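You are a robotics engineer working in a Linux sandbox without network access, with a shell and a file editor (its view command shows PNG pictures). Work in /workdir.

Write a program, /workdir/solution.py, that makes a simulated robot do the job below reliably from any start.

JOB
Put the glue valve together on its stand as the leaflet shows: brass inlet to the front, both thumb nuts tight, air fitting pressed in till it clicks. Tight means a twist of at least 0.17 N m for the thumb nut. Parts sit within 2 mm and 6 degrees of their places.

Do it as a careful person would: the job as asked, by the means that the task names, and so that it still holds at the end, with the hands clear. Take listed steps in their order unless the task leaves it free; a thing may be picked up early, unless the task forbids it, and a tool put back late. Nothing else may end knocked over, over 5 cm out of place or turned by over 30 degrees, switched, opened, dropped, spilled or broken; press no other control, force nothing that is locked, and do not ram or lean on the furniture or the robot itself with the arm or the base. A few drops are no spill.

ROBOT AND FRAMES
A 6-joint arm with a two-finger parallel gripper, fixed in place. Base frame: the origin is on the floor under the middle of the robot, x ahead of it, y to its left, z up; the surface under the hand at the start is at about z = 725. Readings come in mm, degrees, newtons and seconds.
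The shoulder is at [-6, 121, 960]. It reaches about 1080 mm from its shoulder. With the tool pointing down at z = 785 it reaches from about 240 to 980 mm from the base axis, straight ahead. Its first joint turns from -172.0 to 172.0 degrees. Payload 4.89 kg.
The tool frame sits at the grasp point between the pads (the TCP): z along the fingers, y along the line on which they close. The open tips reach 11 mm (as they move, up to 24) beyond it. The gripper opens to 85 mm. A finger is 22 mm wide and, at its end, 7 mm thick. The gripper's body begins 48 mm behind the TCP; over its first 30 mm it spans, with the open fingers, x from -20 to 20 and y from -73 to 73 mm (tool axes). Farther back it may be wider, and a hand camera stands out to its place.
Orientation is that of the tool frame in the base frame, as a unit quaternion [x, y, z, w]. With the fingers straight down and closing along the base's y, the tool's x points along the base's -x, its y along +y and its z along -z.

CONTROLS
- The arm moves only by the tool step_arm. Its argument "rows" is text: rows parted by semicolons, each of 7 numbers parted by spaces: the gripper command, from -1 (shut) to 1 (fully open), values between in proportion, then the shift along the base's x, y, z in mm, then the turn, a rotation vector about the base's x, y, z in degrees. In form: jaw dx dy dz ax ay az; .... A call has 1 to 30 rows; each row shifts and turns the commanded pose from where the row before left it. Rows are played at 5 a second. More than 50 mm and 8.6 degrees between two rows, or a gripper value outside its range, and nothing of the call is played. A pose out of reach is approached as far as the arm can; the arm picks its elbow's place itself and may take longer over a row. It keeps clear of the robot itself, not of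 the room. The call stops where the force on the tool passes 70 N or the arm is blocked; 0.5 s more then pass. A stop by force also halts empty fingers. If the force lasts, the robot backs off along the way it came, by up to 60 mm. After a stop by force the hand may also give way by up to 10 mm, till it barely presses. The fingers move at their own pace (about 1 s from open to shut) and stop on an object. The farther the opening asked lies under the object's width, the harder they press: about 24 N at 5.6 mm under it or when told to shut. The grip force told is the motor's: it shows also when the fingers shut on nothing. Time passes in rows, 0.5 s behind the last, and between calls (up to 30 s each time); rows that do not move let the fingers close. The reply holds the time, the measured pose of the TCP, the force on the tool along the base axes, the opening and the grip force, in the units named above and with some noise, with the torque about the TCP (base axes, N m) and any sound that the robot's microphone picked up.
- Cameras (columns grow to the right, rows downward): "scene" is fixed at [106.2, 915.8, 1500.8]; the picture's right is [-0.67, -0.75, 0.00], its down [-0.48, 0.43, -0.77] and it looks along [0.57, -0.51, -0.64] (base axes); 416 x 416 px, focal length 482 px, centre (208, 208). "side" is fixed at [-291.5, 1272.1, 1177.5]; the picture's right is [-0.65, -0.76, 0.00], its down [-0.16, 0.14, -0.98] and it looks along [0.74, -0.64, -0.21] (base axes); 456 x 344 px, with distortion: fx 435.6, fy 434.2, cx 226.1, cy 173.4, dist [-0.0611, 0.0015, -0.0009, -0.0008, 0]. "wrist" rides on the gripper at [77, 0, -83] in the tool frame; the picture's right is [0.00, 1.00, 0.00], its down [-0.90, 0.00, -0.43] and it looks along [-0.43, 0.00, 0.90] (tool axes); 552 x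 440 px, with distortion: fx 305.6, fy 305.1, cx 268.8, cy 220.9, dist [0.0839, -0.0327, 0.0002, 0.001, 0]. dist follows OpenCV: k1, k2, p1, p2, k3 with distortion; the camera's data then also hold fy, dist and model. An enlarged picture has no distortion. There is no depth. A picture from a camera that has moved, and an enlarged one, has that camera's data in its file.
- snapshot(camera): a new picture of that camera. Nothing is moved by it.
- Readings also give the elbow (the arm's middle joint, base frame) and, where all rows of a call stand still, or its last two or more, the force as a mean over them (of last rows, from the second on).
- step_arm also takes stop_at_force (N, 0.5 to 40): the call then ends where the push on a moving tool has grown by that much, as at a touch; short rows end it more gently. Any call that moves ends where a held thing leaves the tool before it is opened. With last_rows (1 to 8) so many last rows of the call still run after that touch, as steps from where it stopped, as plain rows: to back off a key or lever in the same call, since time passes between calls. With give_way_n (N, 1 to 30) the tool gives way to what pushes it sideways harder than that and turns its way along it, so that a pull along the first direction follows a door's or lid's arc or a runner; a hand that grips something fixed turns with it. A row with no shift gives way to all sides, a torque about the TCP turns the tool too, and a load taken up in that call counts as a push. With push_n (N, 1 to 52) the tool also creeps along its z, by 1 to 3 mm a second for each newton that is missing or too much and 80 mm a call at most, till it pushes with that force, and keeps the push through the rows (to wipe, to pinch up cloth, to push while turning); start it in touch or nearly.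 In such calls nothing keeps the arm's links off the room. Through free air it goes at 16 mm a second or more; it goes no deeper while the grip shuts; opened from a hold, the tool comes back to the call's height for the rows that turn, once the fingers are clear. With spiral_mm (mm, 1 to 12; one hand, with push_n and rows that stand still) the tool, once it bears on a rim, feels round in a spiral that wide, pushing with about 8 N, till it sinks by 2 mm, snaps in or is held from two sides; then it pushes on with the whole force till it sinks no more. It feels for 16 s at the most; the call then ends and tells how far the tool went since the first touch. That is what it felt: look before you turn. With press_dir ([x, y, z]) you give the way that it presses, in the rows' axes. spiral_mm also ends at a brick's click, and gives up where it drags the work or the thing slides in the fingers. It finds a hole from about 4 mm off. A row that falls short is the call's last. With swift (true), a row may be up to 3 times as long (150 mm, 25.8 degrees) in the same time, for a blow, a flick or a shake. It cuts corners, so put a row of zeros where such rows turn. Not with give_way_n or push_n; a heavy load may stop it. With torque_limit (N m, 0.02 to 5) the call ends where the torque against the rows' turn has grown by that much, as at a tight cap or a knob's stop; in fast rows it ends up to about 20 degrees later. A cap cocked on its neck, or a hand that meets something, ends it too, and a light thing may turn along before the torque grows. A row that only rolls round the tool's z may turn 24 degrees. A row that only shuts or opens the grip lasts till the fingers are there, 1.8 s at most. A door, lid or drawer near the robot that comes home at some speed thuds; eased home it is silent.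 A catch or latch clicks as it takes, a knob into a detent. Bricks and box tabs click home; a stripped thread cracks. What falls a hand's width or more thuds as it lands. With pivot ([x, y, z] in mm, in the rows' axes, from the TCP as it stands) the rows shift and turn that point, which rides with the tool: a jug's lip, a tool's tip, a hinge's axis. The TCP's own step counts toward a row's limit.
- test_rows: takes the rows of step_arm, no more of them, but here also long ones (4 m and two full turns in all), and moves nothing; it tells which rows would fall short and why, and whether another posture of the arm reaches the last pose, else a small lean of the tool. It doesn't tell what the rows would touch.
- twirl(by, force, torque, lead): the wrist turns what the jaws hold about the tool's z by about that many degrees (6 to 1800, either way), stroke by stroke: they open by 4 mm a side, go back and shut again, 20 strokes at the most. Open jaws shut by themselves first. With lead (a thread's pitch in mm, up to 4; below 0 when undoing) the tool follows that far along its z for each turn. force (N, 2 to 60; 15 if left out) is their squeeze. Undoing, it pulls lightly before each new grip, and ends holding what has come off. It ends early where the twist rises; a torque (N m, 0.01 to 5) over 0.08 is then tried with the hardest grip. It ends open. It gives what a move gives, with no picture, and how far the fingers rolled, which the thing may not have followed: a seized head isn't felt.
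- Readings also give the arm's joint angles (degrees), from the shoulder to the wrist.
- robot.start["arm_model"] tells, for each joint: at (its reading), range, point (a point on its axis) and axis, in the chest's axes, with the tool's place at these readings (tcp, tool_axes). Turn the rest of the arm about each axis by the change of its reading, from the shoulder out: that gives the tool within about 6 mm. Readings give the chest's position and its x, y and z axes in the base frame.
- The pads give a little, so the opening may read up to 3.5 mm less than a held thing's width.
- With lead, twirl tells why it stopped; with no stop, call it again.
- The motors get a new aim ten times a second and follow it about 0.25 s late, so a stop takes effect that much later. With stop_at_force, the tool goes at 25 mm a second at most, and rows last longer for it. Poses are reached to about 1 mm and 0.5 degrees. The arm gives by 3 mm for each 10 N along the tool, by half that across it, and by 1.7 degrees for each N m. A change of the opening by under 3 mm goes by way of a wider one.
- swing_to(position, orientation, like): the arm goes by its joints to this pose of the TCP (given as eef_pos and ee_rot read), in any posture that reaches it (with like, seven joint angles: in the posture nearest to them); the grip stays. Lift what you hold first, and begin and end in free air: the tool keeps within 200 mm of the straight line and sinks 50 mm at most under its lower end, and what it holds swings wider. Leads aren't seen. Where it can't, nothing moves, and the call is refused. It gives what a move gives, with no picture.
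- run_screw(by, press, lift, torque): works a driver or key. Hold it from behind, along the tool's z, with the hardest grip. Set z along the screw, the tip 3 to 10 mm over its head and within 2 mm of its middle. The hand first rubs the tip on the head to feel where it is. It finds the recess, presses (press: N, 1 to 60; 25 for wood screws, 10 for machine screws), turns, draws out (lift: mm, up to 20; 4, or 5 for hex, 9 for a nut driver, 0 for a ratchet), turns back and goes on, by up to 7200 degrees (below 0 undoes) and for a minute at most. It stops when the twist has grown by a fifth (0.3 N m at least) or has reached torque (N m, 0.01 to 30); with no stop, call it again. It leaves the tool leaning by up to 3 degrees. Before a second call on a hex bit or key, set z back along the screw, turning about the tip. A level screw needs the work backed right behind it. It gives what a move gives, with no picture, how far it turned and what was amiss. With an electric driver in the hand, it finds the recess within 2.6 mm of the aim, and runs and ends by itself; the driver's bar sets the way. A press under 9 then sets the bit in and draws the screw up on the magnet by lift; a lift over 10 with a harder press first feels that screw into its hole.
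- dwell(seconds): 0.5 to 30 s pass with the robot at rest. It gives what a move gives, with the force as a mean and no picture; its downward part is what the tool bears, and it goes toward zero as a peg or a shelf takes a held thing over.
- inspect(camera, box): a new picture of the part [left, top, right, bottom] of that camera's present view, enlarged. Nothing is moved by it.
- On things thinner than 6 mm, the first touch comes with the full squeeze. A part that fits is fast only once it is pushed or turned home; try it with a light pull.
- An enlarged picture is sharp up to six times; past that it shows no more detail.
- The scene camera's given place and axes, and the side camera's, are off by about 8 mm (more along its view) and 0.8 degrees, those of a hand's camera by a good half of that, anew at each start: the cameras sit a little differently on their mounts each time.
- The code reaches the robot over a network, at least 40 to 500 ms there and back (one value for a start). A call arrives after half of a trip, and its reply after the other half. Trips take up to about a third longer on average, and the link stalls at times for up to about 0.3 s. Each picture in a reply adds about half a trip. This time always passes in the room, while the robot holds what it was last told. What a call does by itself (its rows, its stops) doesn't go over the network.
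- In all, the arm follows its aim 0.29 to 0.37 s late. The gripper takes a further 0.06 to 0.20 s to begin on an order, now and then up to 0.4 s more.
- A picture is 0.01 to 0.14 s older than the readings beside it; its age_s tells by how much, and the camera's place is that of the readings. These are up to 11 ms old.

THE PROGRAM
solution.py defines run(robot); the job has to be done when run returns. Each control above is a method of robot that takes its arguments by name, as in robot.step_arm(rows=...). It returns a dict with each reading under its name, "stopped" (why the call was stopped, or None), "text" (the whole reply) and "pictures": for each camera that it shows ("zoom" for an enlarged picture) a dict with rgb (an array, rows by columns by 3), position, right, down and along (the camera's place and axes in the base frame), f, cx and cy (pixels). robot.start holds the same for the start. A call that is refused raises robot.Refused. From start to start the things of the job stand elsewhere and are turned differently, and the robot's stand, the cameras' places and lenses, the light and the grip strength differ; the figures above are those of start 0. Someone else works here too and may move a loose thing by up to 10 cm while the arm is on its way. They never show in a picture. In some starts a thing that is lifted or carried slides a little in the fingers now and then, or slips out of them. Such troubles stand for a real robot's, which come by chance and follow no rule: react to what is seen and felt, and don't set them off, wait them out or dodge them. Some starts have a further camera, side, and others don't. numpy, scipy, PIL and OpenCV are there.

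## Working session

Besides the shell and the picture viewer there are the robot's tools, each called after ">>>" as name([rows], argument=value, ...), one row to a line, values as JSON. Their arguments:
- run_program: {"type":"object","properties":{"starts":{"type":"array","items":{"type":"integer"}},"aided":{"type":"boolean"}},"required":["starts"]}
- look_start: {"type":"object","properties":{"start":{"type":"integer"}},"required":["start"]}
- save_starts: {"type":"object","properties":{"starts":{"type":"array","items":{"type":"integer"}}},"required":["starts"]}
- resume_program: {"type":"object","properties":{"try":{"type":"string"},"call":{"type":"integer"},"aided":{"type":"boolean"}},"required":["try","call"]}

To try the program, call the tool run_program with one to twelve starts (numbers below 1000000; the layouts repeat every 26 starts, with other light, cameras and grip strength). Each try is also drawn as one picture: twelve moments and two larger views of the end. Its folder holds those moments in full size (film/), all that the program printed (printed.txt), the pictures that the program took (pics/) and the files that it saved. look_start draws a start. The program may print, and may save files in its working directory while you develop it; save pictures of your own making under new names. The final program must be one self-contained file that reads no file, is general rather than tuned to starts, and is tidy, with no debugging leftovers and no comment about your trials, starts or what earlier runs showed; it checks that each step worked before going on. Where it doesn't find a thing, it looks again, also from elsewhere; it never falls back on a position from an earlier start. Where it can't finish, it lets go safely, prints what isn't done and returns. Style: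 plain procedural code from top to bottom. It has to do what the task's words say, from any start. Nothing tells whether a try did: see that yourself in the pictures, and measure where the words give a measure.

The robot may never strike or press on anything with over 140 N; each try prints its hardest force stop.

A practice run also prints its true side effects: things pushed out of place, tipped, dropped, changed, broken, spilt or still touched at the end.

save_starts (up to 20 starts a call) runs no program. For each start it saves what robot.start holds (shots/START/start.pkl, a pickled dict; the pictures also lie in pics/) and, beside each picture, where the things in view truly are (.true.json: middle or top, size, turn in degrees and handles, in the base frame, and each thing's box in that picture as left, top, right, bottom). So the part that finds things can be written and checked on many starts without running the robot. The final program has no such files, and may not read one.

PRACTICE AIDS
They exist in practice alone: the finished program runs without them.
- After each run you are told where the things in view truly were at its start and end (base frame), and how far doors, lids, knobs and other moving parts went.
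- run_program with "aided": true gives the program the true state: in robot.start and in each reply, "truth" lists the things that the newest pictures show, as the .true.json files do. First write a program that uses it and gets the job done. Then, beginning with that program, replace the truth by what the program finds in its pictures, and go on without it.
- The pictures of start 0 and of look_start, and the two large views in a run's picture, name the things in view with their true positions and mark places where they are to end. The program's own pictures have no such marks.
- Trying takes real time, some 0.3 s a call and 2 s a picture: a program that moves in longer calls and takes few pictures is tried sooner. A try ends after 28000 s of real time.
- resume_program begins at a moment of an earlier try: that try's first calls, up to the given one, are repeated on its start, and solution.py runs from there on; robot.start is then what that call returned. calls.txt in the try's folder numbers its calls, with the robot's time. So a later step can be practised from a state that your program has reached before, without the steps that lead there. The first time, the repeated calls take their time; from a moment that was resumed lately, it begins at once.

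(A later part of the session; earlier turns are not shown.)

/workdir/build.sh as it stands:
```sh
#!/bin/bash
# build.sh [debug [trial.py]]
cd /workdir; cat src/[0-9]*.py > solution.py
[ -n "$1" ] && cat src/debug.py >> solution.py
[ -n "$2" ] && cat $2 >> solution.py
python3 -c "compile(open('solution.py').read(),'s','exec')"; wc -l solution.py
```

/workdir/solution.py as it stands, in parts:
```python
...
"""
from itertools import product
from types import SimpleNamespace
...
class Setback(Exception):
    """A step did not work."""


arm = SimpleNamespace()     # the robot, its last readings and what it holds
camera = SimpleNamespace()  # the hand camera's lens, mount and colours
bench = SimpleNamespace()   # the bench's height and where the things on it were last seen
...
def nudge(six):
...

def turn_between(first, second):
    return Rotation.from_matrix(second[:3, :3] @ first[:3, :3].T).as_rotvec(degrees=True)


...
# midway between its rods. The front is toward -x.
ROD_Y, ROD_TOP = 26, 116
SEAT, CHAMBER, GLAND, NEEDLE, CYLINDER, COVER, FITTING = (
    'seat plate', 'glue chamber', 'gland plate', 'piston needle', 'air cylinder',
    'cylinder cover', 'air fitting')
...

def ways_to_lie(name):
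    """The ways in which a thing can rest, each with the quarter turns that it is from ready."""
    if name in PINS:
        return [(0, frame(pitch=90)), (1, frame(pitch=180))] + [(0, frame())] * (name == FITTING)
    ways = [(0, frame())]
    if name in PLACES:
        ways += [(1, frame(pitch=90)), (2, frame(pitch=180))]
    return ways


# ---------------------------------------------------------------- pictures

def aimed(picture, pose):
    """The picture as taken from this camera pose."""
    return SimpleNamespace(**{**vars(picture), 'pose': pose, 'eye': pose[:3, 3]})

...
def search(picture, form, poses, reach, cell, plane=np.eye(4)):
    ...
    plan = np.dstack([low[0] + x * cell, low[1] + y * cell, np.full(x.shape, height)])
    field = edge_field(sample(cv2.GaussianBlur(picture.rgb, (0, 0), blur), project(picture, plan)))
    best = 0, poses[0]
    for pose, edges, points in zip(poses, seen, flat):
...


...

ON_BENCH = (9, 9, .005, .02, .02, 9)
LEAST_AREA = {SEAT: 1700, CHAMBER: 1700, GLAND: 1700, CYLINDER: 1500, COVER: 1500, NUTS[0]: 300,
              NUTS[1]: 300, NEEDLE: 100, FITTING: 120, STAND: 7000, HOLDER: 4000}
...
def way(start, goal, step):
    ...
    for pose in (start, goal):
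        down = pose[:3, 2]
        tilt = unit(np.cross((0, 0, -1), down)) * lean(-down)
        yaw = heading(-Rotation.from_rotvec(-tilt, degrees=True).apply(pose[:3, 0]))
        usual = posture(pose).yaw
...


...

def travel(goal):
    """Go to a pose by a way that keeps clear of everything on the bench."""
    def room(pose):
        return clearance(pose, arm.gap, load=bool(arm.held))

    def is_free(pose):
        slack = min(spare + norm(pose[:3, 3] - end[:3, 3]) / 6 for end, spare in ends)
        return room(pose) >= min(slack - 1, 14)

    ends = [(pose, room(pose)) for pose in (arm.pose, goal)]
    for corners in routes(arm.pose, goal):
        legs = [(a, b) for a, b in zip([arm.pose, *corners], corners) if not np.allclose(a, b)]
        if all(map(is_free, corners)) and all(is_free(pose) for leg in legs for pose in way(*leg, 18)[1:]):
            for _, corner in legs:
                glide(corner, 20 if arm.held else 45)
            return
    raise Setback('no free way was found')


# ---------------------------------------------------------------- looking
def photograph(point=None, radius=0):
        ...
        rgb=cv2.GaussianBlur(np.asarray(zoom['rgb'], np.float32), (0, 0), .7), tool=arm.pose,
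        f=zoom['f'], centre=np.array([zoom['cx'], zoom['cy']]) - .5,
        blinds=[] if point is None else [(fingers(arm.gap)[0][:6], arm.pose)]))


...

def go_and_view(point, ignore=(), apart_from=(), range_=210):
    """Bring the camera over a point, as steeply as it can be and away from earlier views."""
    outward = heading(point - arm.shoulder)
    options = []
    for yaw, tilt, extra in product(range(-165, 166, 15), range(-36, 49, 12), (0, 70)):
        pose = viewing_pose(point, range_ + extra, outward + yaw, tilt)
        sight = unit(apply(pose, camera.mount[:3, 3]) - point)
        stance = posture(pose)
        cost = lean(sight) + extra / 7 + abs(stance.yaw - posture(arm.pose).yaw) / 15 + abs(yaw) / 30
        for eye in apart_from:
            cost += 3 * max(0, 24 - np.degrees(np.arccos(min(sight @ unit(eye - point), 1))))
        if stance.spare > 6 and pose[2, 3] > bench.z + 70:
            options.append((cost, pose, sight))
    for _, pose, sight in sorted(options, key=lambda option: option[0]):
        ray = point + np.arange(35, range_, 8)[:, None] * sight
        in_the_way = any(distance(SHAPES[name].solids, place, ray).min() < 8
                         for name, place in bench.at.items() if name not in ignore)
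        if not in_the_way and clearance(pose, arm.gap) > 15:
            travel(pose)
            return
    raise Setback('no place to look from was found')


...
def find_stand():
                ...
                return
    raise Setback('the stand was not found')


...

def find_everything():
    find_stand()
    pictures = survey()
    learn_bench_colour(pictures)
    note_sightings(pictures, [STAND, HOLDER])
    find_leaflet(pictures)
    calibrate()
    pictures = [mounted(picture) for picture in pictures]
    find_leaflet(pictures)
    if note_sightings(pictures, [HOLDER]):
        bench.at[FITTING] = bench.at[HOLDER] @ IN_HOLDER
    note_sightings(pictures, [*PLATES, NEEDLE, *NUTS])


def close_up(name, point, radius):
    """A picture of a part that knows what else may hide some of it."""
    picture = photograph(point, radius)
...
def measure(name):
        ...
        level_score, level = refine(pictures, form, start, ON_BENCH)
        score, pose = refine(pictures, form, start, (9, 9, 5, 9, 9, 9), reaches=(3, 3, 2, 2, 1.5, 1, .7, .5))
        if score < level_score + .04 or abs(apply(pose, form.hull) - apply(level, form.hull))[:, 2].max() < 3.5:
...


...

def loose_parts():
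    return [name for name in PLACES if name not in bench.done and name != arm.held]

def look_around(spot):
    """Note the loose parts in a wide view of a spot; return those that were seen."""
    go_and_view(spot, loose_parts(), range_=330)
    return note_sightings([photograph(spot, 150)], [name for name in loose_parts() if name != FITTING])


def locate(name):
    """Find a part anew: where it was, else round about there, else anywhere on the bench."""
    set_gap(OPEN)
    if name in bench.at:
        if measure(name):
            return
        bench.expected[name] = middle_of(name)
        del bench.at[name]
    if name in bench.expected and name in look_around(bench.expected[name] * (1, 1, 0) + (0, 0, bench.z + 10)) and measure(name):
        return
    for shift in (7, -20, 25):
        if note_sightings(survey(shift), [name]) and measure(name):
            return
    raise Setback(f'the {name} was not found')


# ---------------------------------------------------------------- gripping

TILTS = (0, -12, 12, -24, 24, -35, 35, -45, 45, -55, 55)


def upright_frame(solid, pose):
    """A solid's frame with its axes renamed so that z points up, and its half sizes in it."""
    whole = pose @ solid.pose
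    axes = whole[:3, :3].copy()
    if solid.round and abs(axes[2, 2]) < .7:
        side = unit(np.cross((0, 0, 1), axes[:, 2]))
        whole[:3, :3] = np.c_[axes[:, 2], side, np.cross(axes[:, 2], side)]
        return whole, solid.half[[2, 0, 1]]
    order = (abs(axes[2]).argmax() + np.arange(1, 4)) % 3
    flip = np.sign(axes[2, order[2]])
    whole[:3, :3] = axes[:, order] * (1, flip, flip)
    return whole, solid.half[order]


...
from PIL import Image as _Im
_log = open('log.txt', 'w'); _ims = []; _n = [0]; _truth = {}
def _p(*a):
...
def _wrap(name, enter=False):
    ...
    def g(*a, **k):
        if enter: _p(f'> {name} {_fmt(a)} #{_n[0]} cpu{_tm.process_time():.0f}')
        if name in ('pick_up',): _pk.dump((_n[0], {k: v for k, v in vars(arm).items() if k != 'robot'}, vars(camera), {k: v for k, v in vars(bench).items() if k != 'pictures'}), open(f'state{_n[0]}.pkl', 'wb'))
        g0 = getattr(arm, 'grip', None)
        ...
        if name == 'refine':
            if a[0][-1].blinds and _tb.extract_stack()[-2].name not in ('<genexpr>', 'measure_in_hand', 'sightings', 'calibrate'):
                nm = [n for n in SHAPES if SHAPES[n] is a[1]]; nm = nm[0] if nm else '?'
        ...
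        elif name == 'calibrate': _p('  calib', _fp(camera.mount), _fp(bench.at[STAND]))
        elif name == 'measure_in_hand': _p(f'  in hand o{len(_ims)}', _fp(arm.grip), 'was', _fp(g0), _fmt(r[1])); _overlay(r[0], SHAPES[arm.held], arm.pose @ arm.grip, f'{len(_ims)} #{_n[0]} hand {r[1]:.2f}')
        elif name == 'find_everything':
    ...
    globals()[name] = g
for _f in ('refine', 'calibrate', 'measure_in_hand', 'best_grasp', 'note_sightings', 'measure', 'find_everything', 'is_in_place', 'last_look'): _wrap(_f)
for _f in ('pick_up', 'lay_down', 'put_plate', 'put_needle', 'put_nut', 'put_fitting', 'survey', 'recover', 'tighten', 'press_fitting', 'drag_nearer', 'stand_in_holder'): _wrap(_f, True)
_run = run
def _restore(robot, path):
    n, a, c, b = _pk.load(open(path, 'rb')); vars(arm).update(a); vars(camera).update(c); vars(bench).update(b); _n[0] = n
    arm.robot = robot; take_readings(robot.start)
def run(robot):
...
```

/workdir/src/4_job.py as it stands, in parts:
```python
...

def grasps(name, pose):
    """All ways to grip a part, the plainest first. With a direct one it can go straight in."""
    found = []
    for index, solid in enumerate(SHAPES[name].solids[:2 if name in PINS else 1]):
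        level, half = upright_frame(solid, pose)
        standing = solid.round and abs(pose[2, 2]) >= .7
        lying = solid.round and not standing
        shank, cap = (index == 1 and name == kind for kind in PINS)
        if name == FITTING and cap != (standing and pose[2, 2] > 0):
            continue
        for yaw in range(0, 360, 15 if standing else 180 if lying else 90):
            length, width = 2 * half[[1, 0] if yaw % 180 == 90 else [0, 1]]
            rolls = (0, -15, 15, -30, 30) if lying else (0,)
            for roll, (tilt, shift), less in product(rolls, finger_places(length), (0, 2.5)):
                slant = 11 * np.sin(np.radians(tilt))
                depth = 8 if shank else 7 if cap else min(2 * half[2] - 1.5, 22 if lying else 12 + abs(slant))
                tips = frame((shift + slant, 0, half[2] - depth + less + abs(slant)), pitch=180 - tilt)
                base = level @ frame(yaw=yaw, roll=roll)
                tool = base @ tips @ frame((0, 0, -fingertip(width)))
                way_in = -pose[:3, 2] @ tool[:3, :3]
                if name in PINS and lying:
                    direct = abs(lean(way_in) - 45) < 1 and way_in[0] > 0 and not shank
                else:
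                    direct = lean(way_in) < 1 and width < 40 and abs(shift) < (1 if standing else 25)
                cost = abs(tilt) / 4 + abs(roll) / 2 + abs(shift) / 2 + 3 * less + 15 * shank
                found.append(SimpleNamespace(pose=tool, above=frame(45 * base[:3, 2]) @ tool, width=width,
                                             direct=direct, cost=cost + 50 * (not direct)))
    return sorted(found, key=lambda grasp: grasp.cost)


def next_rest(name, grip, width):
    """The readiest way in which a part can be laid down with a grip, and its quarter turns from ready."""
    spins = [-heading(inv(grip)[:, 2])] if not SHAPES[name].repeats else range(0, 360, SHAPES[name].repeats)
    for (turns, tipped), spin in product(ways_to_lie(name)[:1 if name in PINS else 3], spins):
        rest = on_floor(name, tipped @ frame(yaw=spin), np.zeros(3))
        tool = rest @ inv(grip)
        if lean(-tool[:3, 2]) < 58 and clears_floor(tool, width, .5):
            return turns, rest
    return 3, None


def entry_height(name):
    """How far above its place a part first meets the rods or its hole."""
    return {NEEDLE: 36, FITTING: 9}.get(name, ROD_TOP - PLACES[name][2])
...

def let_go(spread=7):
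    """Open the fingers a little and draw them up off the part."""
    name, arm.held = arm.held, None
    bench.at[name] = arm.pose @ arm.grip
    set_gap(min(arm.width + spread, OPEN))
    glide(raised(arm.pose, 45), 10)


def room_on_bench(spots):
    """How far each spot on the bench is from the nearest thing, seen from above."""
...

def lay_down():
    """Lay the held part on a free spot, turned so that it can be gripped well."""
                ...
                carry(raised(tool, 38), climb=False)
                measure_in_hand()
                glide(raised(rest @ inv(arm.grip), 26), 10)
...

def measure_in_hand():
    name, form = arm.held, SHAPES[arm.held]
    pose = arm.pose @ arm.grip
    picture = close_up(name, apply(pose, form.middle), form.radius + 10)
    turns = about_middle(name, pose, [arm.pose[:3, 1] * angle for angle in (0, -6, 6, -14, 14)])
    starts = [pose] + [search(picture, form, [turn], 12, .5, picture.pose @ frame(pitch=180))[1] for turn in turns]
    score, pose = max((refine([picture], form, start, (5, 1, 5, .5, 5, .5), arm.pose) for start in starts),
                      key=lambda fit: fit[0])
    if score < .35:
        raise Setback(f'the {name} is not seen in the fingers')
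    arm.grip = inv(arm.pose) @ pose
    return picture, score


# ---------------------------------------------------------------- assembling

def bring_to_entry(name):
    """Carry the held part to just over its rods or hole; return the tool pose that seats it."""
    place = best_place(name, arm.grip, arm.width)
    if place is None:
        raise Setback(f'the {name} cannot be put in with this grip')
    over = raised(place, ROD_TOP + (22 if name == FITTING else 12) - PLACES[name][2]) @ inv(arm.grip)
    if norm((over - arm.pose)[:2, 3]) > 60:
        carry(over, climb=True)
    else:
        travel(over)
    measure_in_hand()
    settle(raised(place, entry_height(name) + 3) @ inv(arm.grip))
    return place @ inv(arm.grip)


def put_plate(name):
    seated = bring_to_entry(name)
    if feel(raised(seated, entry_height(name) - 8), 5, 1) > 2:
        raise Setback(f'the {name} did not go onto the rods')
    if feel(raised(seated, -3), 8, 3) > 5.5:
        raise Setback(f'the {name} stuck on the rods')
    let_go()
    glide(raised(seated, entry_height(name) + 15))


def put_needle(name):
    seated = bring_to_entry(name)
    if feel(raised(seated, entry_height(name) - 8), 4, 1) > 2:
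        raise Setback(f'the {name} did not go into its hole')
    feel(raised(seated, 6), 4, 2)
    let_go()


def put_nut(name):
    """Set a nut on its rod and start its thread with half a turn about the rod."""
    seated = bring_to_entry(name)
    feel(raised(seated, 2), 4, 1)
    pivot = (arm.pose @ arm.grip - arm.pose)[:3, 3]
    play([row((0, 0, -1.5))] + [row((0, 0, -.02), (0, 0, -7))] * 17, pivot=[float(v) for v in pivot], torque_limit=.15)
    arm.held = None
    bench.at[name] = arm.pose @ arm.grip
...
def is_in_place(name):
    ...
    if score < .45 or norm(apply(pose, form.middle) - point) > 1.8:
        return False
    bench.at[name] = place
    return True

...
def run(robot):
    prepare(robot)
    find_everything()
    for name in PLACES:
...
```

```bash
cd /workdir && cat > dev/ed.py <<'EOF'
import re,glob
def _find(test):
    hits=[f for f in sorted(glob.glob('/workdir/src/*.py')) if test(open(f).read())]
    assert hits, 'not found'
    return hits[0]
def sub(old,new):
    try: f=_find(lambda s: old in s)
    except AssertionError: print('MISSING:',old[:70]); return
    s=open(f).read(); assert s.count(old)==1,(s.count(old),old); open(f,'w').write(s.replace(old,new))
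def fn(name,new):
    f=_find(lambda s: f'\ndef {name}(' in s); s=open(f).read()
    a=s.index(f'\ndef {name}(')+1; m=re.search(r'\n\n\n',s[a:]); b=a+m.start()+1 if m else len(s)
    new=new.strip('\n')+'\n'
    if new=='\n': new=''; b+=2
    open(f,'w').write(s[:a]+new+s[b:])
EOF
python3 - <<'EOF'
exec(open('/workdir/dev/ed.py').read())
fn('ways_to_lie','''
def ways_to_lie(name):
    """The ways in which a thing can rest, each with the quarter turns that it is from ready."""
    if name in PINS:
        return [(0, frame(pitch=90)), (1, frame(pitch=180))] + [(0, frame())] * (name == FITTING)
    ways = [(0, frame()), (1, frame(pitch=90)), (2, frame(pitch=180))]
    return ways[:3 if name in NUTS else 2 if name in PLATES else 1]


def face_up(name, pose):
    """A plate's two faces are alike, so the upper one counts as its top."""
    if name in PLATES and pose[2, 2] < 0:
        return pose @ frame((0, 0, 2 * SHAPES[name].middle[2]), roll=180)
    return pose
''')
sub('''def turn_between(''','''def tipping(first, second):
    """The rotation vector that takes one direction into another."""
    axis = np.cross(first, second)
    return unit(axis) * np.degrees(np.arctan2(norm(axis), np.dot(first, second)))


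def turn_between(''')
sub('''        down = pose[:3, 2]
        tilt = unit(np.cross((0, 0, -1), down)) * lean(-down)
''','''        tilt = tipping((0, 0, -1), pose[:3, 2])
''')
sub("from itertools import product","from itertools import permutations, product")
sub("ON_BENCH = (9, 9, .005, .02, .02, 9)\n","ON_BENCH, ANYHOW = (9, 9, .005, .02, .02, 9), (9, 9, 5, 9, 9, 9)\nWIDE = (3, 3, 2, 2, 1.5, 1, .7, .5)\n")
fn('travel','''
def travel(goal):
    """Go to a pose by a way that keeps clear of everything on the bench."""
    def room(pose):
        return clearance(pose, arm.gap, load=bool(arm.held))

    def is_free(pose):
        slack = min(spare + norm(pose[:3, 3] - end[:3, 3]) / 6 for end, spare in ends)
        return room(pose) >= min(slack - 1, margin)

    ends = [(pose, room(pose)) for pose in (arm.pose, goal)]
    for margin, corners in product((14, 4), routes(arm.pose, goal)):
        legs = [(a, b) for a, b in zip([arm.pose, *corners], corners) if not np.allclose(a, b)]
        if all(map(is_free, corners)) and all(is_free(pose) for leg in legs for pose in way(*leg, 18)[1:]):
            for _, corner in legs:
                glide(corner, 20 if arm.held or margin < 10 else 45)
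            return
    raise Setback('no free way was found')
''')
fn('go_and_view','''
def go_and_view(point, ignore=(), apart_from=(), range_=210):
    """Bring the camera over a point, as steeply as it can be and away from earlier views."""
    outward = heading(point - arm.shoulder)
    options = []
    for yaw, tilt, extra in product(range(-165, 166, 15), range(-36, 49, 12), (0, 70)):
        pose = viewing_pose(point, range_ + extra, outward + yaw, tilt)
        sight = unit(apply(pose, camera.mount[:3, 3]) - point)
        stance = posture(pose)
        if stance.spare > 6 and pose[2, 3] > bench.z + 70:
            cost = lean(sight) + extra / 7 + abs(stance.yaw - posture(arm.pose).yaw) / 15 + abs(yaw) / 30
            cost += sum(3 * max(0, 24 - norm(tipping(sight, eye - point))) for eye in apart_from)
            ray = point + np.arange(15, range_, 8)[:, None] * sight
            cost += sum(6 * max(0, 8 - distance(SHAPES[name].solids, place, ray).min())
                        for name, place in bench.at.items() if name not in ignore)
            options.append((cost, pose))
    for _, pose in sorted(options, key=lambda option: option[0]):
        if clearance(pose, arm.gap) > 15:
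            travel(pose)
            return
    raise Setback('no place to look from was found')
''')
fn('find_everything','''
def find_everything():
    find_stand()
    pictures = survey()
    learn_bench_colour(pictures)
    note_sightings(pictures, [STAND, HOLDER])
    find_leaflet(pictures)
    calibrate()
    pictures = [mounted(picture) for picture in pictures]
    find_leaflet(pictures)
    if note_sightings(pictures, [HOLDER]) or note_sightings(survey(7), [HOLDER]):
        ends = [bench.at[HOLDER] @ frame(yaw=yaw) @ IN_HOLDER for yaw in (0, 180)]
        votes = [sum(right_colour(picture, SHAPES[FITTING], end) for picture in pictures) for end in ends]
        bench.at[FITTING] = ends[np.argmax(votes)]
    note_sightings(pictures, [*PLATES, NEEDLE, *NUTS])
''')
sub("(9, 9, 5, 9, 9, 9), reaches=(3, 3, 2, 2, 1.5, 1, .7, .5))","ANYHOW, reaches=WIDE)")
sub('''            return False
    bench.at[name] = pose
    return True''','''            del bench.at[name]
            return False
    bench.at[name] = face_up(name, pose)
    return True''')
fn('look_around','''
def look_around(spot):
    """Note the parts that lie on the bench round a spot; return those that were seen."""
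    spot = np.r_[spot[:2], bench.z + 10]
    names = [name for name in PLACES if name != arm.held
             and (name not in bench.at or middle_of(name)[2] < bench.z + 30)]
    go_and_view(spot, bench.at, range_=330)
    return note_sightings([photograph(spot, 150)], names)


def slide(picture, name, poses, reach, cell):
    """Search across the picture for a part, which keeps turning the same side to the camera."""
    form = SHAPES[name]
    score, pose = search(picture, form, poses, reach, cell, picture.pose @ frame(pitch=180))
    before, after = (apply(place, form.middle) - picture.eye for place in (poses[0], pose))
    return score, about_middle(name, pose, [tipping(before, after)])[0]


def likely_poses(picture, name, spot):
    """The poses of a part, turned any way, that best match the edges no known thing accounts for."""
    form, picture = SHAPES[name], aimed(picture, picture.pose)
    picture.blinds, picture.unexplained = [], picture.unexplained.copy()
    for other, place in bench.at.items():
        for point, direction in visible_edges(picture, SHAPES[other], place):
            ends = project(picture, point + np.outer((-.5, .5), direction) * SHAPES[other].spacing)
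            cv2.polylines(picture.unexplained, [ends.astype(np.int32)], False, 0, 7)
    sides = [frame(pitch=pitch) @ frame(yaw=yaw) for pitch in range(0, 91 if form.repeats else 181, 15)
             for yaw in np.arange(0, form.repeats or 1, 18 / (np.sin(np.radians(pitch)) + .01))]
    facing = nudge(np.r_[spot, tipping((0, 0, 1), picture.eye - spot)])
    found = []
    for side in sides:
        poses = [facing @ frame(yaw=spin) @ side @ frame(-form.middle) for spin in range(0, 360, 6)]
        score, pose = slide(picture, name, poses, 90, form.radius / 22)
        if score > .2 and right_colour(picture, form, pose):
            found.append((score, pose))
    return [refine([picture], form, pose, ANYHOW, reaches=WIDE)[1]
            for _, pose in sorted(found, key=lambda fit: -fit[0])[:8]]


def find_tumbled(name, spot):
    """Seek a part that lies any way round a spot, also against or on other things."""
    form, pictures, fits = SHAPES[name], [], []
    for _ in range(3):
        go_and_view(spot, bench.at, [picture.eye for picture in pictures], 270)
        pictures.append(close_up(name, spot, 110))
        pictures[-1].likely = likely_poses(pictures[-1], name, spot)
    for first, second in permutations(pictures, 2):
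        for pose in first.likely:
            sight = apply(pose, form.middle) - first.eye
            cross_sight = apply(slide(second, name, [pose], 30, 1)[1], form.middle) - second.eye
            stretch = np.linalg.lstsq(np.c_[sight, -cross_sight], second.eye - first.eye, rcond=None)[0][0]
            score, pose = refine(pictures, form, frame((stretch - 1) * sight) @ pose, ANYHOW, reaches=WIDE)
            points = apply(pose, np.r_[form.hull, (form.hull + form.middle) / 2])
            rooms = [distance(SHAPES[other].solids, place, points).min() for other, place in bench.at.items()]
            if score > .45 and abs(min(*rooms, points[:, 2].min() - bench.z)) < 3:
                fits.append((score, pose))
    for _, pose in sorted(fits, key=lambda fit: -fit[0])[:2]:
        bench.at[name] = pose
        if measure(name):
            return True
    return False
''')
fn('loose_parts','')
sub("f=zoom['f'], centre=np.array([zoom['cx'], zoom['cy']]) - .5,","f=zoom['f'], centre=np.array([zoom['cx'], zoom['cy']]) - .5,\n        unexplained=np.ones(zoom['rgb'].shape[:2], np.float32),")
sub('''    field = edge_field(sample(cv2.GaussianBlur(picture.rgb, (0, 0), blur), project(picture, plan)))
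''','''    pixels = project(picture, plan)
    field = edge_field(sample(cv2.GaussianBlur(picture.rgb, (0, 0), blur), pixels))
    field *= sample(picture.unexplained, pixels)[..., None]
''')
fn('locate','''
def locate(name):
    """Find a part anew: where it was, else round about there, else anywhere on the bench."""
    set_gap(OPEN)
    if name in bench.at:
        bench.expected[name] = middle_of(name)
        if measure(name):
            return
    spot = bench.expected.get(name, middle_of(STAND))
    if name in look_around(spot) and measure(name):
        return
    things = sorted(map(middle_of, set(bench.at) - {LEAFLET, *bench.done}), key=lambda at: norm(at - spot))
    spots = [np.r_[at[:2], bench.z + 25] for at in (spot, *things)]
    spots.insert(1, middle_of([STAND, *bench.done][-1]) + (0, 0, 15))
    for shift, batch in ((7, spots[:2]), (-20, spots[2:4]), (25, spots[4:])):
        if any(find_tumbled(name, spot) for spot in batch):
            return
        if note_sightings(survey(shift), [name]) and measure(name):
            return
    raise DeadEnd(f'the {name} was not found')
''')
sub('''    """A step did not work."""
''','''    """A step did not work, and may be tried again."""


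class DeadEnd(Exception):
    """The job cannot be finished."""
''')
fn('grasps','''
def grasps(name, pose):
    """All ways to grip a part, the plainest first. With a direct one it can go straight in."""
    found = []
    for index, solid in enumerate(SHAPES[name].solids[:2 if name in PINS else 1]):
        level, half = upright_frame(solid, pose)
        standing = solid.round and abs(pose[2, 2]) >= .7
        lying = solid.round and not standing
        shank, cap = (index == 1 and name == kind for kind in PINS)
        if name == FITTING and cap != (standing and pose[2, 2] > 0):
            continue
        lowest = apply(inv(level) @ pose, SHAPES[name].hull)[:, 2].min() + 1.5
        for yaw in range(0, 360, 15 if standing else 180 if lying else 90):
            length, width = 2 * half[[1, 0] if yaw % 180 == 90 else [0, 1]]
            rolls = (0, -15, 15, -30, 30) if lying else (0,)
            for roll, (tilt, shift), less in product(rolls, finger_places(length), (0, 2.5)):
                slant = 11 * np.sin(np.radians(tilt))
                height = max(lowest + abs(slant), half[2] - (17 if lying else 13)) + less
                base = level @ frame(yaw=yaw, roll=roll)
                tips = base @ frame((shift + slant, 0, height), pitch=180 - tilt)
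                tool = tips @ frame((0, 0, -fingertip(width)))
                way_in = -pose[:3, 2] @ tool[:3, :3]
                if name in PINS and lying:
                    direct = abs(lean(way_in) - 45) < 1 and way_in[0] > 0 and not shank
                else:
                    direct = lean(way_in) < 1 and width < 40 and abs(shift) < (1 if standing else 25)
                cost = abs(tilt) / 4 + abs(roll) / 2 + abs(shift) / 2 + 3 * less + 15 * shank
                cost += sum(40 for failed in arm.failures
                            if norm((failed - tool)[:, 3]) < 15 and norm(turn_between(failed, tool)) < 20)
                found.append(SimpleNamespace(pose=tool, above=frame(45 * base[:3, 2]) @ tool, width=width,
                                             direct=direct, cost=cost + 50 * (not direct)))
    return sorted(found, key=lambda grasp: grasp.cost)
''')
fn('next_rest','''
def next_rest(name, grip, width):
    """The readiest way in which a part can be laid down with a grip, and its quarter turns from ready."""
    repeats = SHAPES[name].repeats
    spins = range(0, 360, repeats) if repeats else [-heading(inv(grip)[:, 2])]
    ways = [(0, frame(roll=180))] * (name in PLATES) + ways_to_lie(name)[:1 if name in PINS else 3]
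    for (turns, tipped), spin in product(ways, spins):
        rest = on_floor(name, tipped @ frame(yaw=spin), np.zeros(3))
        tool = rest @ inv(grip)
        if lean(-tool[:3, 2]) < 58 and clears_floor(tool, width, .5):
            return turns, rest
    return 3, None
''')
fn('pick_up','''
def is_over_stand(point):
    return norm((point - bench.at[STAND][:3, 3])[:2]) < 70 and point[2] > bench.z + 35


def rise():
    """Go straight up till the hand and its load are clear of the bench and of the rods."""
    points = fingers(arm.gap)[1]
    if arm.held:
        points = np.r_[points, apply(arm.grip, SHAPES[arm.held].hull)]
    lowest = apply(arm.pose, points)[:, 2].min()
    missing = bench.z + (ROD_TOP + 12 if is_over_stand(arm.pose[:3, 3]) else 38) - lowest
    if missing > 3:
        move(raised(arm.pose, missing), 10)


def pick_up(name):
    """Grip a part and lift it. A direct grip has two chances to put it in, any other none."""
    grasp = best_grasp(name, bench.at[name])
    if grasp is None:
        raise Setback(f'the {name} cannot be gripped where it lies')
    arm.failures.append(grasp.pose)
    set_gap(grasp.gap)
    travel(grasp.above)
    shift = last_look(name)
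    settle(shift @ grasp.above, .8)
    if feel(shift @ grasp.pose, 5, 4) > 3:
        glide(grasp.above, 10)
        look_around(middle_of(name))
        raise Setback(f'the fingers met something on their way to the {name}')
    if arm.reply['stopped']:
        move(raised(arm.pose, 1))
    set_gap(SHUT)
    if not max(grasp.width - 4.5, 1) < arm.gap < grasp.width + 3:
        raise Setback(f'the fingers did not close on the {name}')
    arm.failures.pop()
    arm.held, arm.held_gap, arm.width, arm.chances = name, arm.gap, grasp.width, 2 * grasp.direct
    arm.grip = inv(arm.pose) @ shift @ bench.at.pop(name)
    glide(shift @ grasp.above, 8)
    rise()
''')
fn('let_go','''
def let_go(spread=7):
    """Open the fingers a little and draw them up off the part."""
    name, arm.held = arm.held, None
    bench.at[name] = face_up(name, arm.pose @ arm.grip)
    set_gap(min(arm.width + spread, OPEN))
    move(raised(arm.pose, 45), 10)
    rise()
''')
fn('lay_down','''
def free_spots():
    """Free spots on the bench within easy reach, the handiest first."""
    middle = heading(bench.at[STAND][:3, 3] - arm.shoulder)
    spots = np.array([apply(frame((*arm.shoulder[:2], bench.z), middle + bearing), (radius, 0, 0))
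                      for bearing in range(-40, 31, 4) for radius in range(480, 780, 40)])
    rooms = room_on_bench(spots)
    costs = norm(spots - arm.pose[:3, 3], axis=1) + 8 * np.maximum(100 - rooms, 0)
    for failed in arm.failures:
        costs += 400 * (norm(spots - failed[:3, 3], axis=1) < 110)
    return spots[[index for index in costs.argsort() if rooms[index] > 60]]


def best_rest(name):
    """Where and how to lay the held part down so that it can be gripped better."""
    turns, tipped = next_rest(name, arm.grip, arm.width)
    if tipped is None:
        tipped = arm.pose @ arm.grip
    for choosy, spot in product((True, False), free_spots()[:25]):
        rests = [on_floor(name, frame(yaw=yaw) @ tipped, spot) for yaw in range(0, 360, 30)]
        for rest in sorted(rests, key=lambda rest: norm(turn_between(arm.pose @ arm.grip, rest))):
            tool = rest @ inv(arm.grip)
            room = min(clearance(raised(tool, height), arm.width + 8) for height in (1, 45))
            if room < 20 or posture(raised(tool, 45)).spare < 15:
                continue
            if not choosy:
                return rest
            lying = face_up(name, rest)
            grasp = best_grasp(name, lying, direct_only=not turns)
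            if grasp and posture(grasp.pose).spare > 20:
                if grasp.direct or next_rest(name, inv(grasp.pose) @ lying, grasp.width)[0] < turns:
                    return rest
    raise Setback(f'no free spot was found for the {name}')


def lay_down():
    name, rest = arm.held, best_rest(arm.held)
    arm.failures.append(rest)
    carry(raised(rest @ inv(arm.grip), 38), climb=False)
    measure_in_hand()
    glide(raised(rest @ inv(arm.grip), 26), 10)
    if feel(raised(rest @ inv(arm.grip), -4), 3) > 12:
        raise Setback(f'something lies where the {name} was to be laid')
    arm.failures.pop()
    let_go(12)
    bench.at[name] = face_up(name, rest)
''')
fn('measure_in_hand','''
def measure_in_hand():
    """See how the part sits in the fingers; tell whether it was seen."""
    name, form = arm.held, SHAPES[arm.held]
    pose = arm.pose @ arm.grip
    picture = close_up(name, apply(pose, form.middle), form.radius + 10)
    turns = about_middle(name, pose, [arm.pose[:3, 1] * angle for angle in (0, -6, 6, -14, 14, -24, 24)])
    starts = [pose] + [slide(picture, name, [turn], 12, .5)[1] for turn in turns]
    scores, poses = zip(*(refine([picture], form, start, (5, 1, 5, .5, 5, .5), arm.pose) for start in starts))
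    best = np.argmax(scores - .006 * np.arange(len(scores)))
    if scores[best] > .35:
        arm.grip = inv(arm.pose) @ poses[best]
    return scores[best] > .35
''')
s=open('src/4_job.py').read()
s=s[:s.index("def bring_to_entry")]+'''def bring_to_entry(name):
    """Carry the held part to just over its rods or hole; return the tool pose that seats it."""
    place = best_place(name, arm.grip, arm.width)
    if place is None:
        raise Setback(f'the {name} cannot be put in with this grip')
    over = raised(place, ROD_TOP + (22 if name == FITTING else 14) - PLACES[name][2]) @ inv(arm.grip)
    if norm((over - arm.pose)[:2, 3]) > 160:
        carry(over, climb=True)
    else:
        travel(over)
    if not measure_in_hand():
        raise Setback(f'the {name} is not seen in the fingers')
    settle(raised(place, entry_height(name) + 3) @ inv(arm.grip))
    return place @ inv(arm.grip)


def lower(goal, slack, force, step):
    """Lower the held part to within slack of a goal; where it catches, feel round for the way in."""
    if arm.pose[2, 3] > goal[2, 3] + slack and feel(goal, force, step) > slack:
        play([row()], push_n=force, spiral_mm=2.5, press_dir=[0, 0, -1])
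        if arm.pose[2, 3] > goal[2, 3] + slack:
            raise Setback(f'the {arm.held} did not slide into its place')


def put_plate(name):
    seated = bring_to_entry(name)
    lower(raised(seated, entry_height(name) - 8), 2, 5, 1)
    lower(raised(seated, -3), 5.5, 8, 3)
    let_go()


def put_needle(name):
    seated = bring_to_entry(name)
    lower(raised(seated, entry_height(name) - 8), 2, 4, 1)
    lower(raised(seated, 6), 8, 4, 2)
    let_go()


def put_nut(name):
    """Set a nut on its rod, start its thread with a third of a turn, and run it down."""
    seated = bring_to_entry(name)
    feel(raised(seated, 2), 4, 1)
    pivot = (arm.pose @ arm.grip - arm.pose)[:3, 3].tolist()
    play([row((0, 0, -1.5))] + [row((0, 0, -.02), (0, 0, -7))] * 17, pivot=pivot, torque_limit=.15)
    arm.held = None
    bench.at[name] = arm.pose @ arm.grip
    tighten(name)


def tighten(name):
    """Twirl a nut till the wrist feels it tight, then once more with the hardest grip."""
    height = max(bench.at[name][2, 3] - bench.z, PLACES[name][2]) + 6 + fingertip(25)
    point = apply(bench.at[STAND], (*PLACES[name][:2], height))
    set_gap(37)
    if norm(arm.pose[:3, 3] - point) > 15:
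        travel(frame(point + (0, 0, 35), heading(bench.at[STAND][:, 0]), 180))
    settle(frame(point, heading(-arm.pose[:, 0]), 180), .6)
    for _ in range(5):
        if take_readings(arm.robot.twirl(by=1800, force=15, torque=TIGHT + .015, lead=1))['stopped']:
            take_readings(arm.robot.twirl(by=90, force=60, torque=TIGHT + .1, lead=1))
            move(raised(arm.pose, 45), 10)
            return
    raise Setback(f'the {name} did not become tight')


def put_fitting(name):
    """Press the fitting in till it clicks, and try it with a light pull."""
    seated = bring_to_entry(name)
    arm.heard = ''
    feel(raised(seated, -6), 14, 1)
    if 'snap' not in arm.heard:
        play([row()], push_n=15, spiral_mm=2, press_dir=[0, 0, -1])
    if 'snap' not in arm.heard:
        raise Setback(f'the {name} did not click')
    if feel(raised(arm.pose, 9), 4, .5) > -2:
        raise Setback(f'the {name} came out again')
    let_go()


def is_in_place(name):
    """Look at the valve, and tell whether a part sits in its place."""
    form, place = SHAPES[name], bench.at[STAND] @ frame(PLACES[name])
    point = apply(place, form.middle)
    set_gap(OPEN)
    for yaw in (20, -20):
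        travel(viewing_pose(point, 240, heading(place[:, 0]) + yaw, 20))
        picture = close_up(name, point, form.radius + 10)
        score, pose = refine([picture], form, place, (.5, .5, 5, 1, 1, 1))
        if score > .55 and norm(apply(pose, form.middle) - point) < 1.9:
            bench.at[name] = place
            return True
    return False


def advance(name):
    """Take a part one stage on from where it is; tell whether it has reached its place."""
    if not arm.held:
        if arm.asked_gap == SHUT:
            set_gap(min(arm.gap + 8, OPEN))
        rise()
        last_seen = middle_of(name) if name in bench.at else bench.expected.get(name, arm.shoulder)
        if name in (*PLATES, NEEDLE) and is_over_stand(last_seen) and is_in_place(name):
            return True
        locate(name)
        if name in NUTS and norm(bench.at[name][:3, 3] - apply(bench.at[STAND], PLACES[name])) < 5:
            tighten(name)
            return is_in_place(name)
        pick_up(name)
    rise()
    if not arm.chances:
        lay_down()
        return False
    arm.chances -= 1
    put = put_plate if name in PLATES else put_nut if name in NUTS else put_needle if name == NEEDLE else put_fitting
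    put(name)
    if not is_in_place(name):
        raise Setback(f'the {name} is not seen in its place')
    return True


def keep_trying(tries, step, *arguments):
    """Repeat a step till it reports success."""
    for _ in range(tries):
        try:
            if step(*arguments):
                return
        except (Setback, arm.robot.Refused) as setback:
            print(f'Setback: {setback}.')
    raise DeadEnd('there were too many setbacks')


def is_still_tight(name):
    rise()
    tighten(name)
    return is_in_place(name)


def withdraw():
    """Put down what is held, and take the hand clear of the work."""
    if arm.held:
        rise()
        try:
            lay_down()
        except Setback:
            if arm.held:
                feel(raised(arm.pose, bench.z - arm.pose[2, 3]), 4)
                let_go()
    set_gap(min(arm.gap + 8, OPEN))
    rise()
    move(raised(arm.pose, 40))
    return True


def prepare(robot):
    start = robot.start
    arm.robot, arm.held, arm.asked_gap = robot, None, OPEN
    arm.fingers, arm.heard, arm.failures = {}, '', []
    take_readings(start)
    measure_arm(start)
    lens = camera.lens = start['pictures']['wrist']
    axes = Rotation.from_matrix(np.c_[lens['right'], lens['down'], lens['along']])
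    camera.mount = inv(arm.pose) @ nudge(np.r_[lens['position'], axes.as_rotvec(degrees=True)])
    bench.z, bench.at, bench.expected, bench.done, bench.fallen = 725, {}, {}, [], set()
    move(raised(arm.pose, max(bench.z + 330 - arm.pose[2, 3], 0)))


def run(robot):
    prepare(robot)
    try:
        keep_trying(3, find_everything)
        assemble()
        print('The valve is put together.')
    except DeadEnd as reason:
        print(f'Stopped, as {reason}. Not done:', ', '.join(name for name in PLACES if name not in bench.done))
    withdraw()


def assemble():
    for name in list(PLACES)[len(bench.done):]:
        if name == FITTING:
            keep_trying(2, is_still_tight, NUTS[0])
        keep_trying(14, advance, name)
        bench.done.append(name)
'''
open('src/4_job.py','w').write(s)
sub("ROD_Y, ROD_TOP = 26, 116\n","ROD_Y, ROD_TOP = 26, 116\nTIGHT = .17\n")
sub("    note_sightings(pictures, [*PLATES, NEEDLE, *NUTS])\n","    note_sightings(pictures, [*PLATES, NEEDLE, *NUTS])\n    return True\n")
sub("if name in ('pick_up',):","if name in ('advance',):")
sub("_fmt(r[1])); _overlay(r[0], SHAPES[arm.held], arm.pose @ arm.grip, f'{len(_ims)} #{_n[0]} hand {r[1]:.2f}')","_fmt(sc := agreement(_last[-1], SHAPES[arm.held], arm.pose @ arm.grip))); _overlay(_last[-1], SHAPES[arm.held], arm.pose @ arm.grip, f'{len(_ims)} #{_n[0]} hand {sc:.2f}')\n        elif name == 'close_up':\n            _last.append(r); del _last[:-3]\n        elif name == 'likely_poses':\n            if all(hasattr(q, 'likely') for q in _last[:2]) and len(_last) == 3: _pk.dump((a[1], a[2], list(_last), dict(vars(camera)), dict(vars(bench)), dict(_truth)), open(f'tumble{_n[0]}.pkl', 'wb')); _last[:] = _last[:0]")
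sub("_ims = []; _n = [0];","_ims = []; _last = []; _n = [0];")
sub("'is_in_place', 'last_look'): _wrap(_f)","'is_in_place', 'last_look', 'close_up', 'likely_poses', 'find_tumbled'): _wrap(_f)")
sub("'sightings', 'calibrate'):","'sightings', 'calibrate', 'find_tumbled'):")
sub("('pick_up', 'lay_down', 'put_plate'","('advance', 'withdraw', 'pick_up', 'lay_down', 'put_plate'")
sub("    arm.robot = robot; take_readings","    vars(arm).setdefault('failures', []); vars(bench).setdefault('fallen', set())\n    arm.robot = robot; take_readings")
EOF
echo "    vars(arm).setdefault('failures', [])" > /tmp/x; sed -i '/if not hasattr(bench,.fallen.)/r /tmp/x' dev/lib.py; ./build.sh debug; python3 -m pyflakes solution.py 2>&1 | head
```

```text
1524 solution.py
python3.13: No module named pyflakes
```

>>> run_program(starts=[10,17,19,22], aided=true)

```text
start 10: the program ran to its end; ended at 1580 s after 597 calls; force stops 0; side effects: none; picture: runs/022_start10/film.png
truly, at the start (base frame, mm): seat plate middle [829.0, 394.0, 730.0], turned -13.0 degrees; glue chamber middle [921.0, 537.0, 735.0], turned 57.0 degrees; gland plate middle [534.0, 430.0, 730.0], turned 72.0 degrees; air cylinder middle [666.0, -74.0, 736.0], turned -31.0 degrees; cylinder cover middle [655.0, 106.0, 730.0], turned 80.0 degrees; piston needle middle [793.0, 323.0, 734.0], turned -6.0 degrees; thumb nut middle [744.0, 530.0, 733.0], turned 36.0 degrees; thumb nut middle [821.0, 481.0, 733.0], turned 3.0 degrees; air fitting middle [860.0, 100.0, 774.0], turned 0.0 degrees
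truly, at the end (base frame, mm): seat plate middle [821.0, 240.0, 766.0], turned 90.0 degrees; glue chamber middle [810.0, 240.0, 781.0], turned -90.0 degrees; gland plate middle [820.0, 240.0, 796.0], turned 90.0 degrees; air cylinder middle [819.0, 240.0, 812.0], turned -90.0 degrees; cylinder cover middle [820.0, 240.0, 828.0], turned 90.0 degrees; piston needle middle [820.0, 240.0, 791.0], turned -79.0 degrees; thumb nut middle [820.0, 214.0, 841.0], turned -14.0 degrees; thumb nut middle [820.0, 266.0, 841.0], turned -36.0 degrees; air fitting middle [820.0, 240.0, 842.0], turned 81.0 degrees; leaflet middle [1047.0, 186.0, 858.0], turned -78.0 degrees
Setback: the gland plate did not slide into its place.
Setback: the piston needle left the fingers.
Setback: the air cylinder left the fingers.
Setback: the air cylinder left the fingers.
Setback: the first thumb nut cannot be gripped where it lies.
The valve is put together.

start 17: the program ran to its end; ended at 1174 s after 463 calls; force stops 0; side effects: none; picture: runs/022_start17/film.png
truly, at the start (base frame, mm): seat plate middle [658.0, 322.0, 730.0], turned -85.0 degrees; glue chamber middle [918.0, 376.0, 735.0], turned 137.0 degrees; gland plate middle [666.0, 499.0, 730.0], turned 41.0 degrees; air cylinder middle [921.0, 186.0, 736.0], turned 50.0 degrees; cylinder cover middle [708.0, 155.0, 730.0], turned 167.0 degrees; piston needle middle [816.0, 468.0, 751.0], turned 158.0 degrees; thumb nut middle [893.0, 618.0, 733.0], turned 177.0 degrees; thumb nut middle [679.0, 580.0, 733.0], turned 122.0 degrees; air fitting middle [860.0, 250.0, 774.0], turned 0.0 degrees
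truly, at the end (base frame, mm): seat plate middle [819.0, 391.0, 766.0], turned -90.0 degrees; glue chamber middle [811.0, 391.0, 781.0], turned -90.0 degrees; gland plate middle [820.0, 391.0, 796.0], turned 90.0 degrees; air cylinder middle [819.0, 390.0, 812.0], turned 90.0 degrees; cylinder cover middle [820.0, 390.0, 828.0], turned -90.0 degrees; piston needle middle [820.0, 391.0, 791.0], turned -124.0 degrees; thumb nut middle [978.0, 668.0, 733.0], turned 175.0 degrees; thumb nut middle [820.0, 416.0, 841.0], turned 72.0 degrees; air fitting middle [860.0, 250.0, 774.0], turned 0.0 degrees; leaflet middle [1091.0, 403.0, 858.0], turned -89.0 degrees
Setback: the fingers did not close on the second thumb nut.
Setback: the second thumb nut cannot be gripped where it lies.
Setback: the second thumb nut cannot be gripped where it lies.
Setback: the second thumb nut cannot be gripped where it lies.
Setback: the second thumb nut cannot be gripped where it lies.
Setback: the second thumb nut cannot be gripped where it lies.
Setback: the second thumb nut cannot be gripped where it lies.
Setback: the second thumb nut cannot be gripped where it lies.
Setback: the second thumb nut cannot be gripped where it lies.
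Setback: the second thumb nut cannot be gripped where it lies.
Setback: the second thumb nut cannot be gripped where it lies.
Setback: the second thumb nut cannot be gripped where it lies.
Setback: the second thumb nut cannot be gripped where it lies.
Setback: the second thumb nut cannot be gripped where it lies.
Stopped, as there were too many setbacks. Not done: second thumb nut, air fitting

start 19: the program ran to its end; ended at 418 s after 215 calls; force stops 0; side effects: none; picture: runs/022_start19/film.png
truly, at the start (base frame, mm): seat plate middle [825.0, 326.0, 730.0], turned -3.0 degrees; glue chamber middle [857.0, 660.0, 735.0], turned 141.0 degrees; gland plate middle [751.0, 562.0, 730.0], turned -32.0 degrees; air cylinder middle [568.0, 215.0, 736.0], turned 67.0 degrees; cylinder cover middle [562.0, 419.0, 730.0], turned -72.0 degrees; piston needle middle [671.0, 338.0, 740.0], turned 112.0 degrees; thumb nut middle [553.0, 625.0, 733.0], turned -11.0 degrees; thumb nut middle [675.0, 635.0, 733.0], turned -30.0 degrees; air fitting middle [760.0, 250.0, 774.0], turned 0.0 degrees
truly, at the end (base frame, mm): seat plate middle [720.0, 391.0, 766.0], turned 90.0 degrees; glue chamber middle [857.0, 660.0, 735.0], turned 141.0 degrees; gland plate middle [751.0, 562.0, 730.0], turned -32.0 degrees; air cylinder middle [568.0, 215.0, 736.0], turned 67.0 degrees; cylinder cover middle [562.0, 419.0, 730.0], turned -72.0 degrees; piston needle middle [671.0, 338.0, 740.0], turned 112.0 degrees; thumb nut middle [553.0, 625.0, 733.0], turned -11.0 degrees; thumb nut middle [675.0, 635.0, 733.0], turned -30.0 degrees; air fitting middle [760.0, 250.0, 774.0], turned 0.0 degrees; leaflet middle [989.0, 390.0, 858.0], turned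 -90.0 degrees
Setback: the glue chamber cannot be gripped where it lies.
Setback: the glue chamber cannot be gripped where it lies.
Setback: the glue chamber cannot be gripped where it lies.
Setback: the glue chamber cannot be gripped where it lies.
Setback: the glue chamber cannot be gripped where it lies.
Setback: the glue chamber cannot be gripped where it lies.
Setback: the glue chamber cannot be gripped where it lies.
Setback: the glue chamber cannot be gripped where it lies.
Setback: the glue chamber cannot be gripped where it lies.
Setback: the glue chamber cannot be gripped where it lies.
Setback: the glue chamber cannot be gripped where it lies.
Setback: the glue chamber cannot be gripped where it lies.
Setback: the glue chamber cannot be gripped where it lies.
Setback: the glue chamber cannot be gripped where it lies.
Stopped, as there were too many setbacks. Not done: glue chamber, gland plate, piston needle, air cylinder, cylinder cover, first thumb nut, second thumb nut, air fitting

start 22: the program ran to its end; ended at 455 s after 206 calls; force stops 0; side effects: none; picture: runs/022_start22/film.png
truly, at the start (base frame, mm): seat plate middle [651.0, 214.0, 730.0], turned 82.0 degrees; glue chamber middle [924.0, 469.0, 735.0], turned -90.0 degrees; gland plate middle [779.0, 458.0, 730.0], turned 20.0 degrees; air cylinder middle [913.0, -34.0, 736.0], turned 94.0 degrees; cylinder cover middle [699.0, 19.0, 730.0], turned 163.0 degrees; piston needle middle [790.0, 223.0, 740.0], turned 167.0 degrees; thumb nut middle [698.0, 539.0, 733.0], turned 118.0 degrees; thumb nut middle [840.0, 383.0, 733.0], turned -138.0 degrees; air fitting middle [860.0, 100.0, 774.0], turned 0.0 degrees
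truly, at the end (base frame, mm): seat plate middle [820.0, 241.0, 766.0], turned 90.0 degrees; glue chamber middle [980.0, 539.0, 735.0], turned -87.0 degrees; gland plate middle [779.0, 458.0, 730.0], turned 20.0 degrees; air cylinder middle [913.0, -34.0, 736.0], turned 94.0 degrees; cylinder cover middle [699.0, 19.0, 730.0], turned 163.0 degrees; piston needle middle [790.0, 223.0, 740.0], turned 167.0 degrees; thumb nut middle [698.0, 539.0, 733.0], turned 118.0 degrees; thumb nut middle [840.0, 383.0, 733.0], turned -138.0 degrees; air fitting middle [860.0, 100.0, 774.0], turned 0.0 degrees; leaflet middle [1069.0, 194.0, 858.0], turned -92.0 degrees
Setback: the glue chamber has moved.
Setback: the glue chamber cannot be gripped where it lies.
Setback: the glue chamber cannot be gripped where it lies.
Setback: the glue chamber cannot be gripped where it lies.
Setback: the glue chamber cannot be gripped where it lies.
Setback: the glue chamber cannot be gripped where it lies.
Setback: the glue chamber cannot be gripped where it lies.
Setback: the glue chamber cannot be gripped where it lies.
Setback: the glue chamber cannot be gripped where it lies.
Setback: the glue chamber cannot be gripped where it lies.
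Setback: the glue chamber cannot be gripped where it lies.
Setback: the glue chamber cannot be gripped where it lies.
Setback: the glue chamber cannot be gripped where it lies.
Setback: the glue chamber cannot be gripped where it lies.
Stopped, as there were too many setbacks. Not done: glue chamber, gland plate, piston needle, air cylinder, cylinder cover, first thumb nut, second thumb nut, air fitting
```

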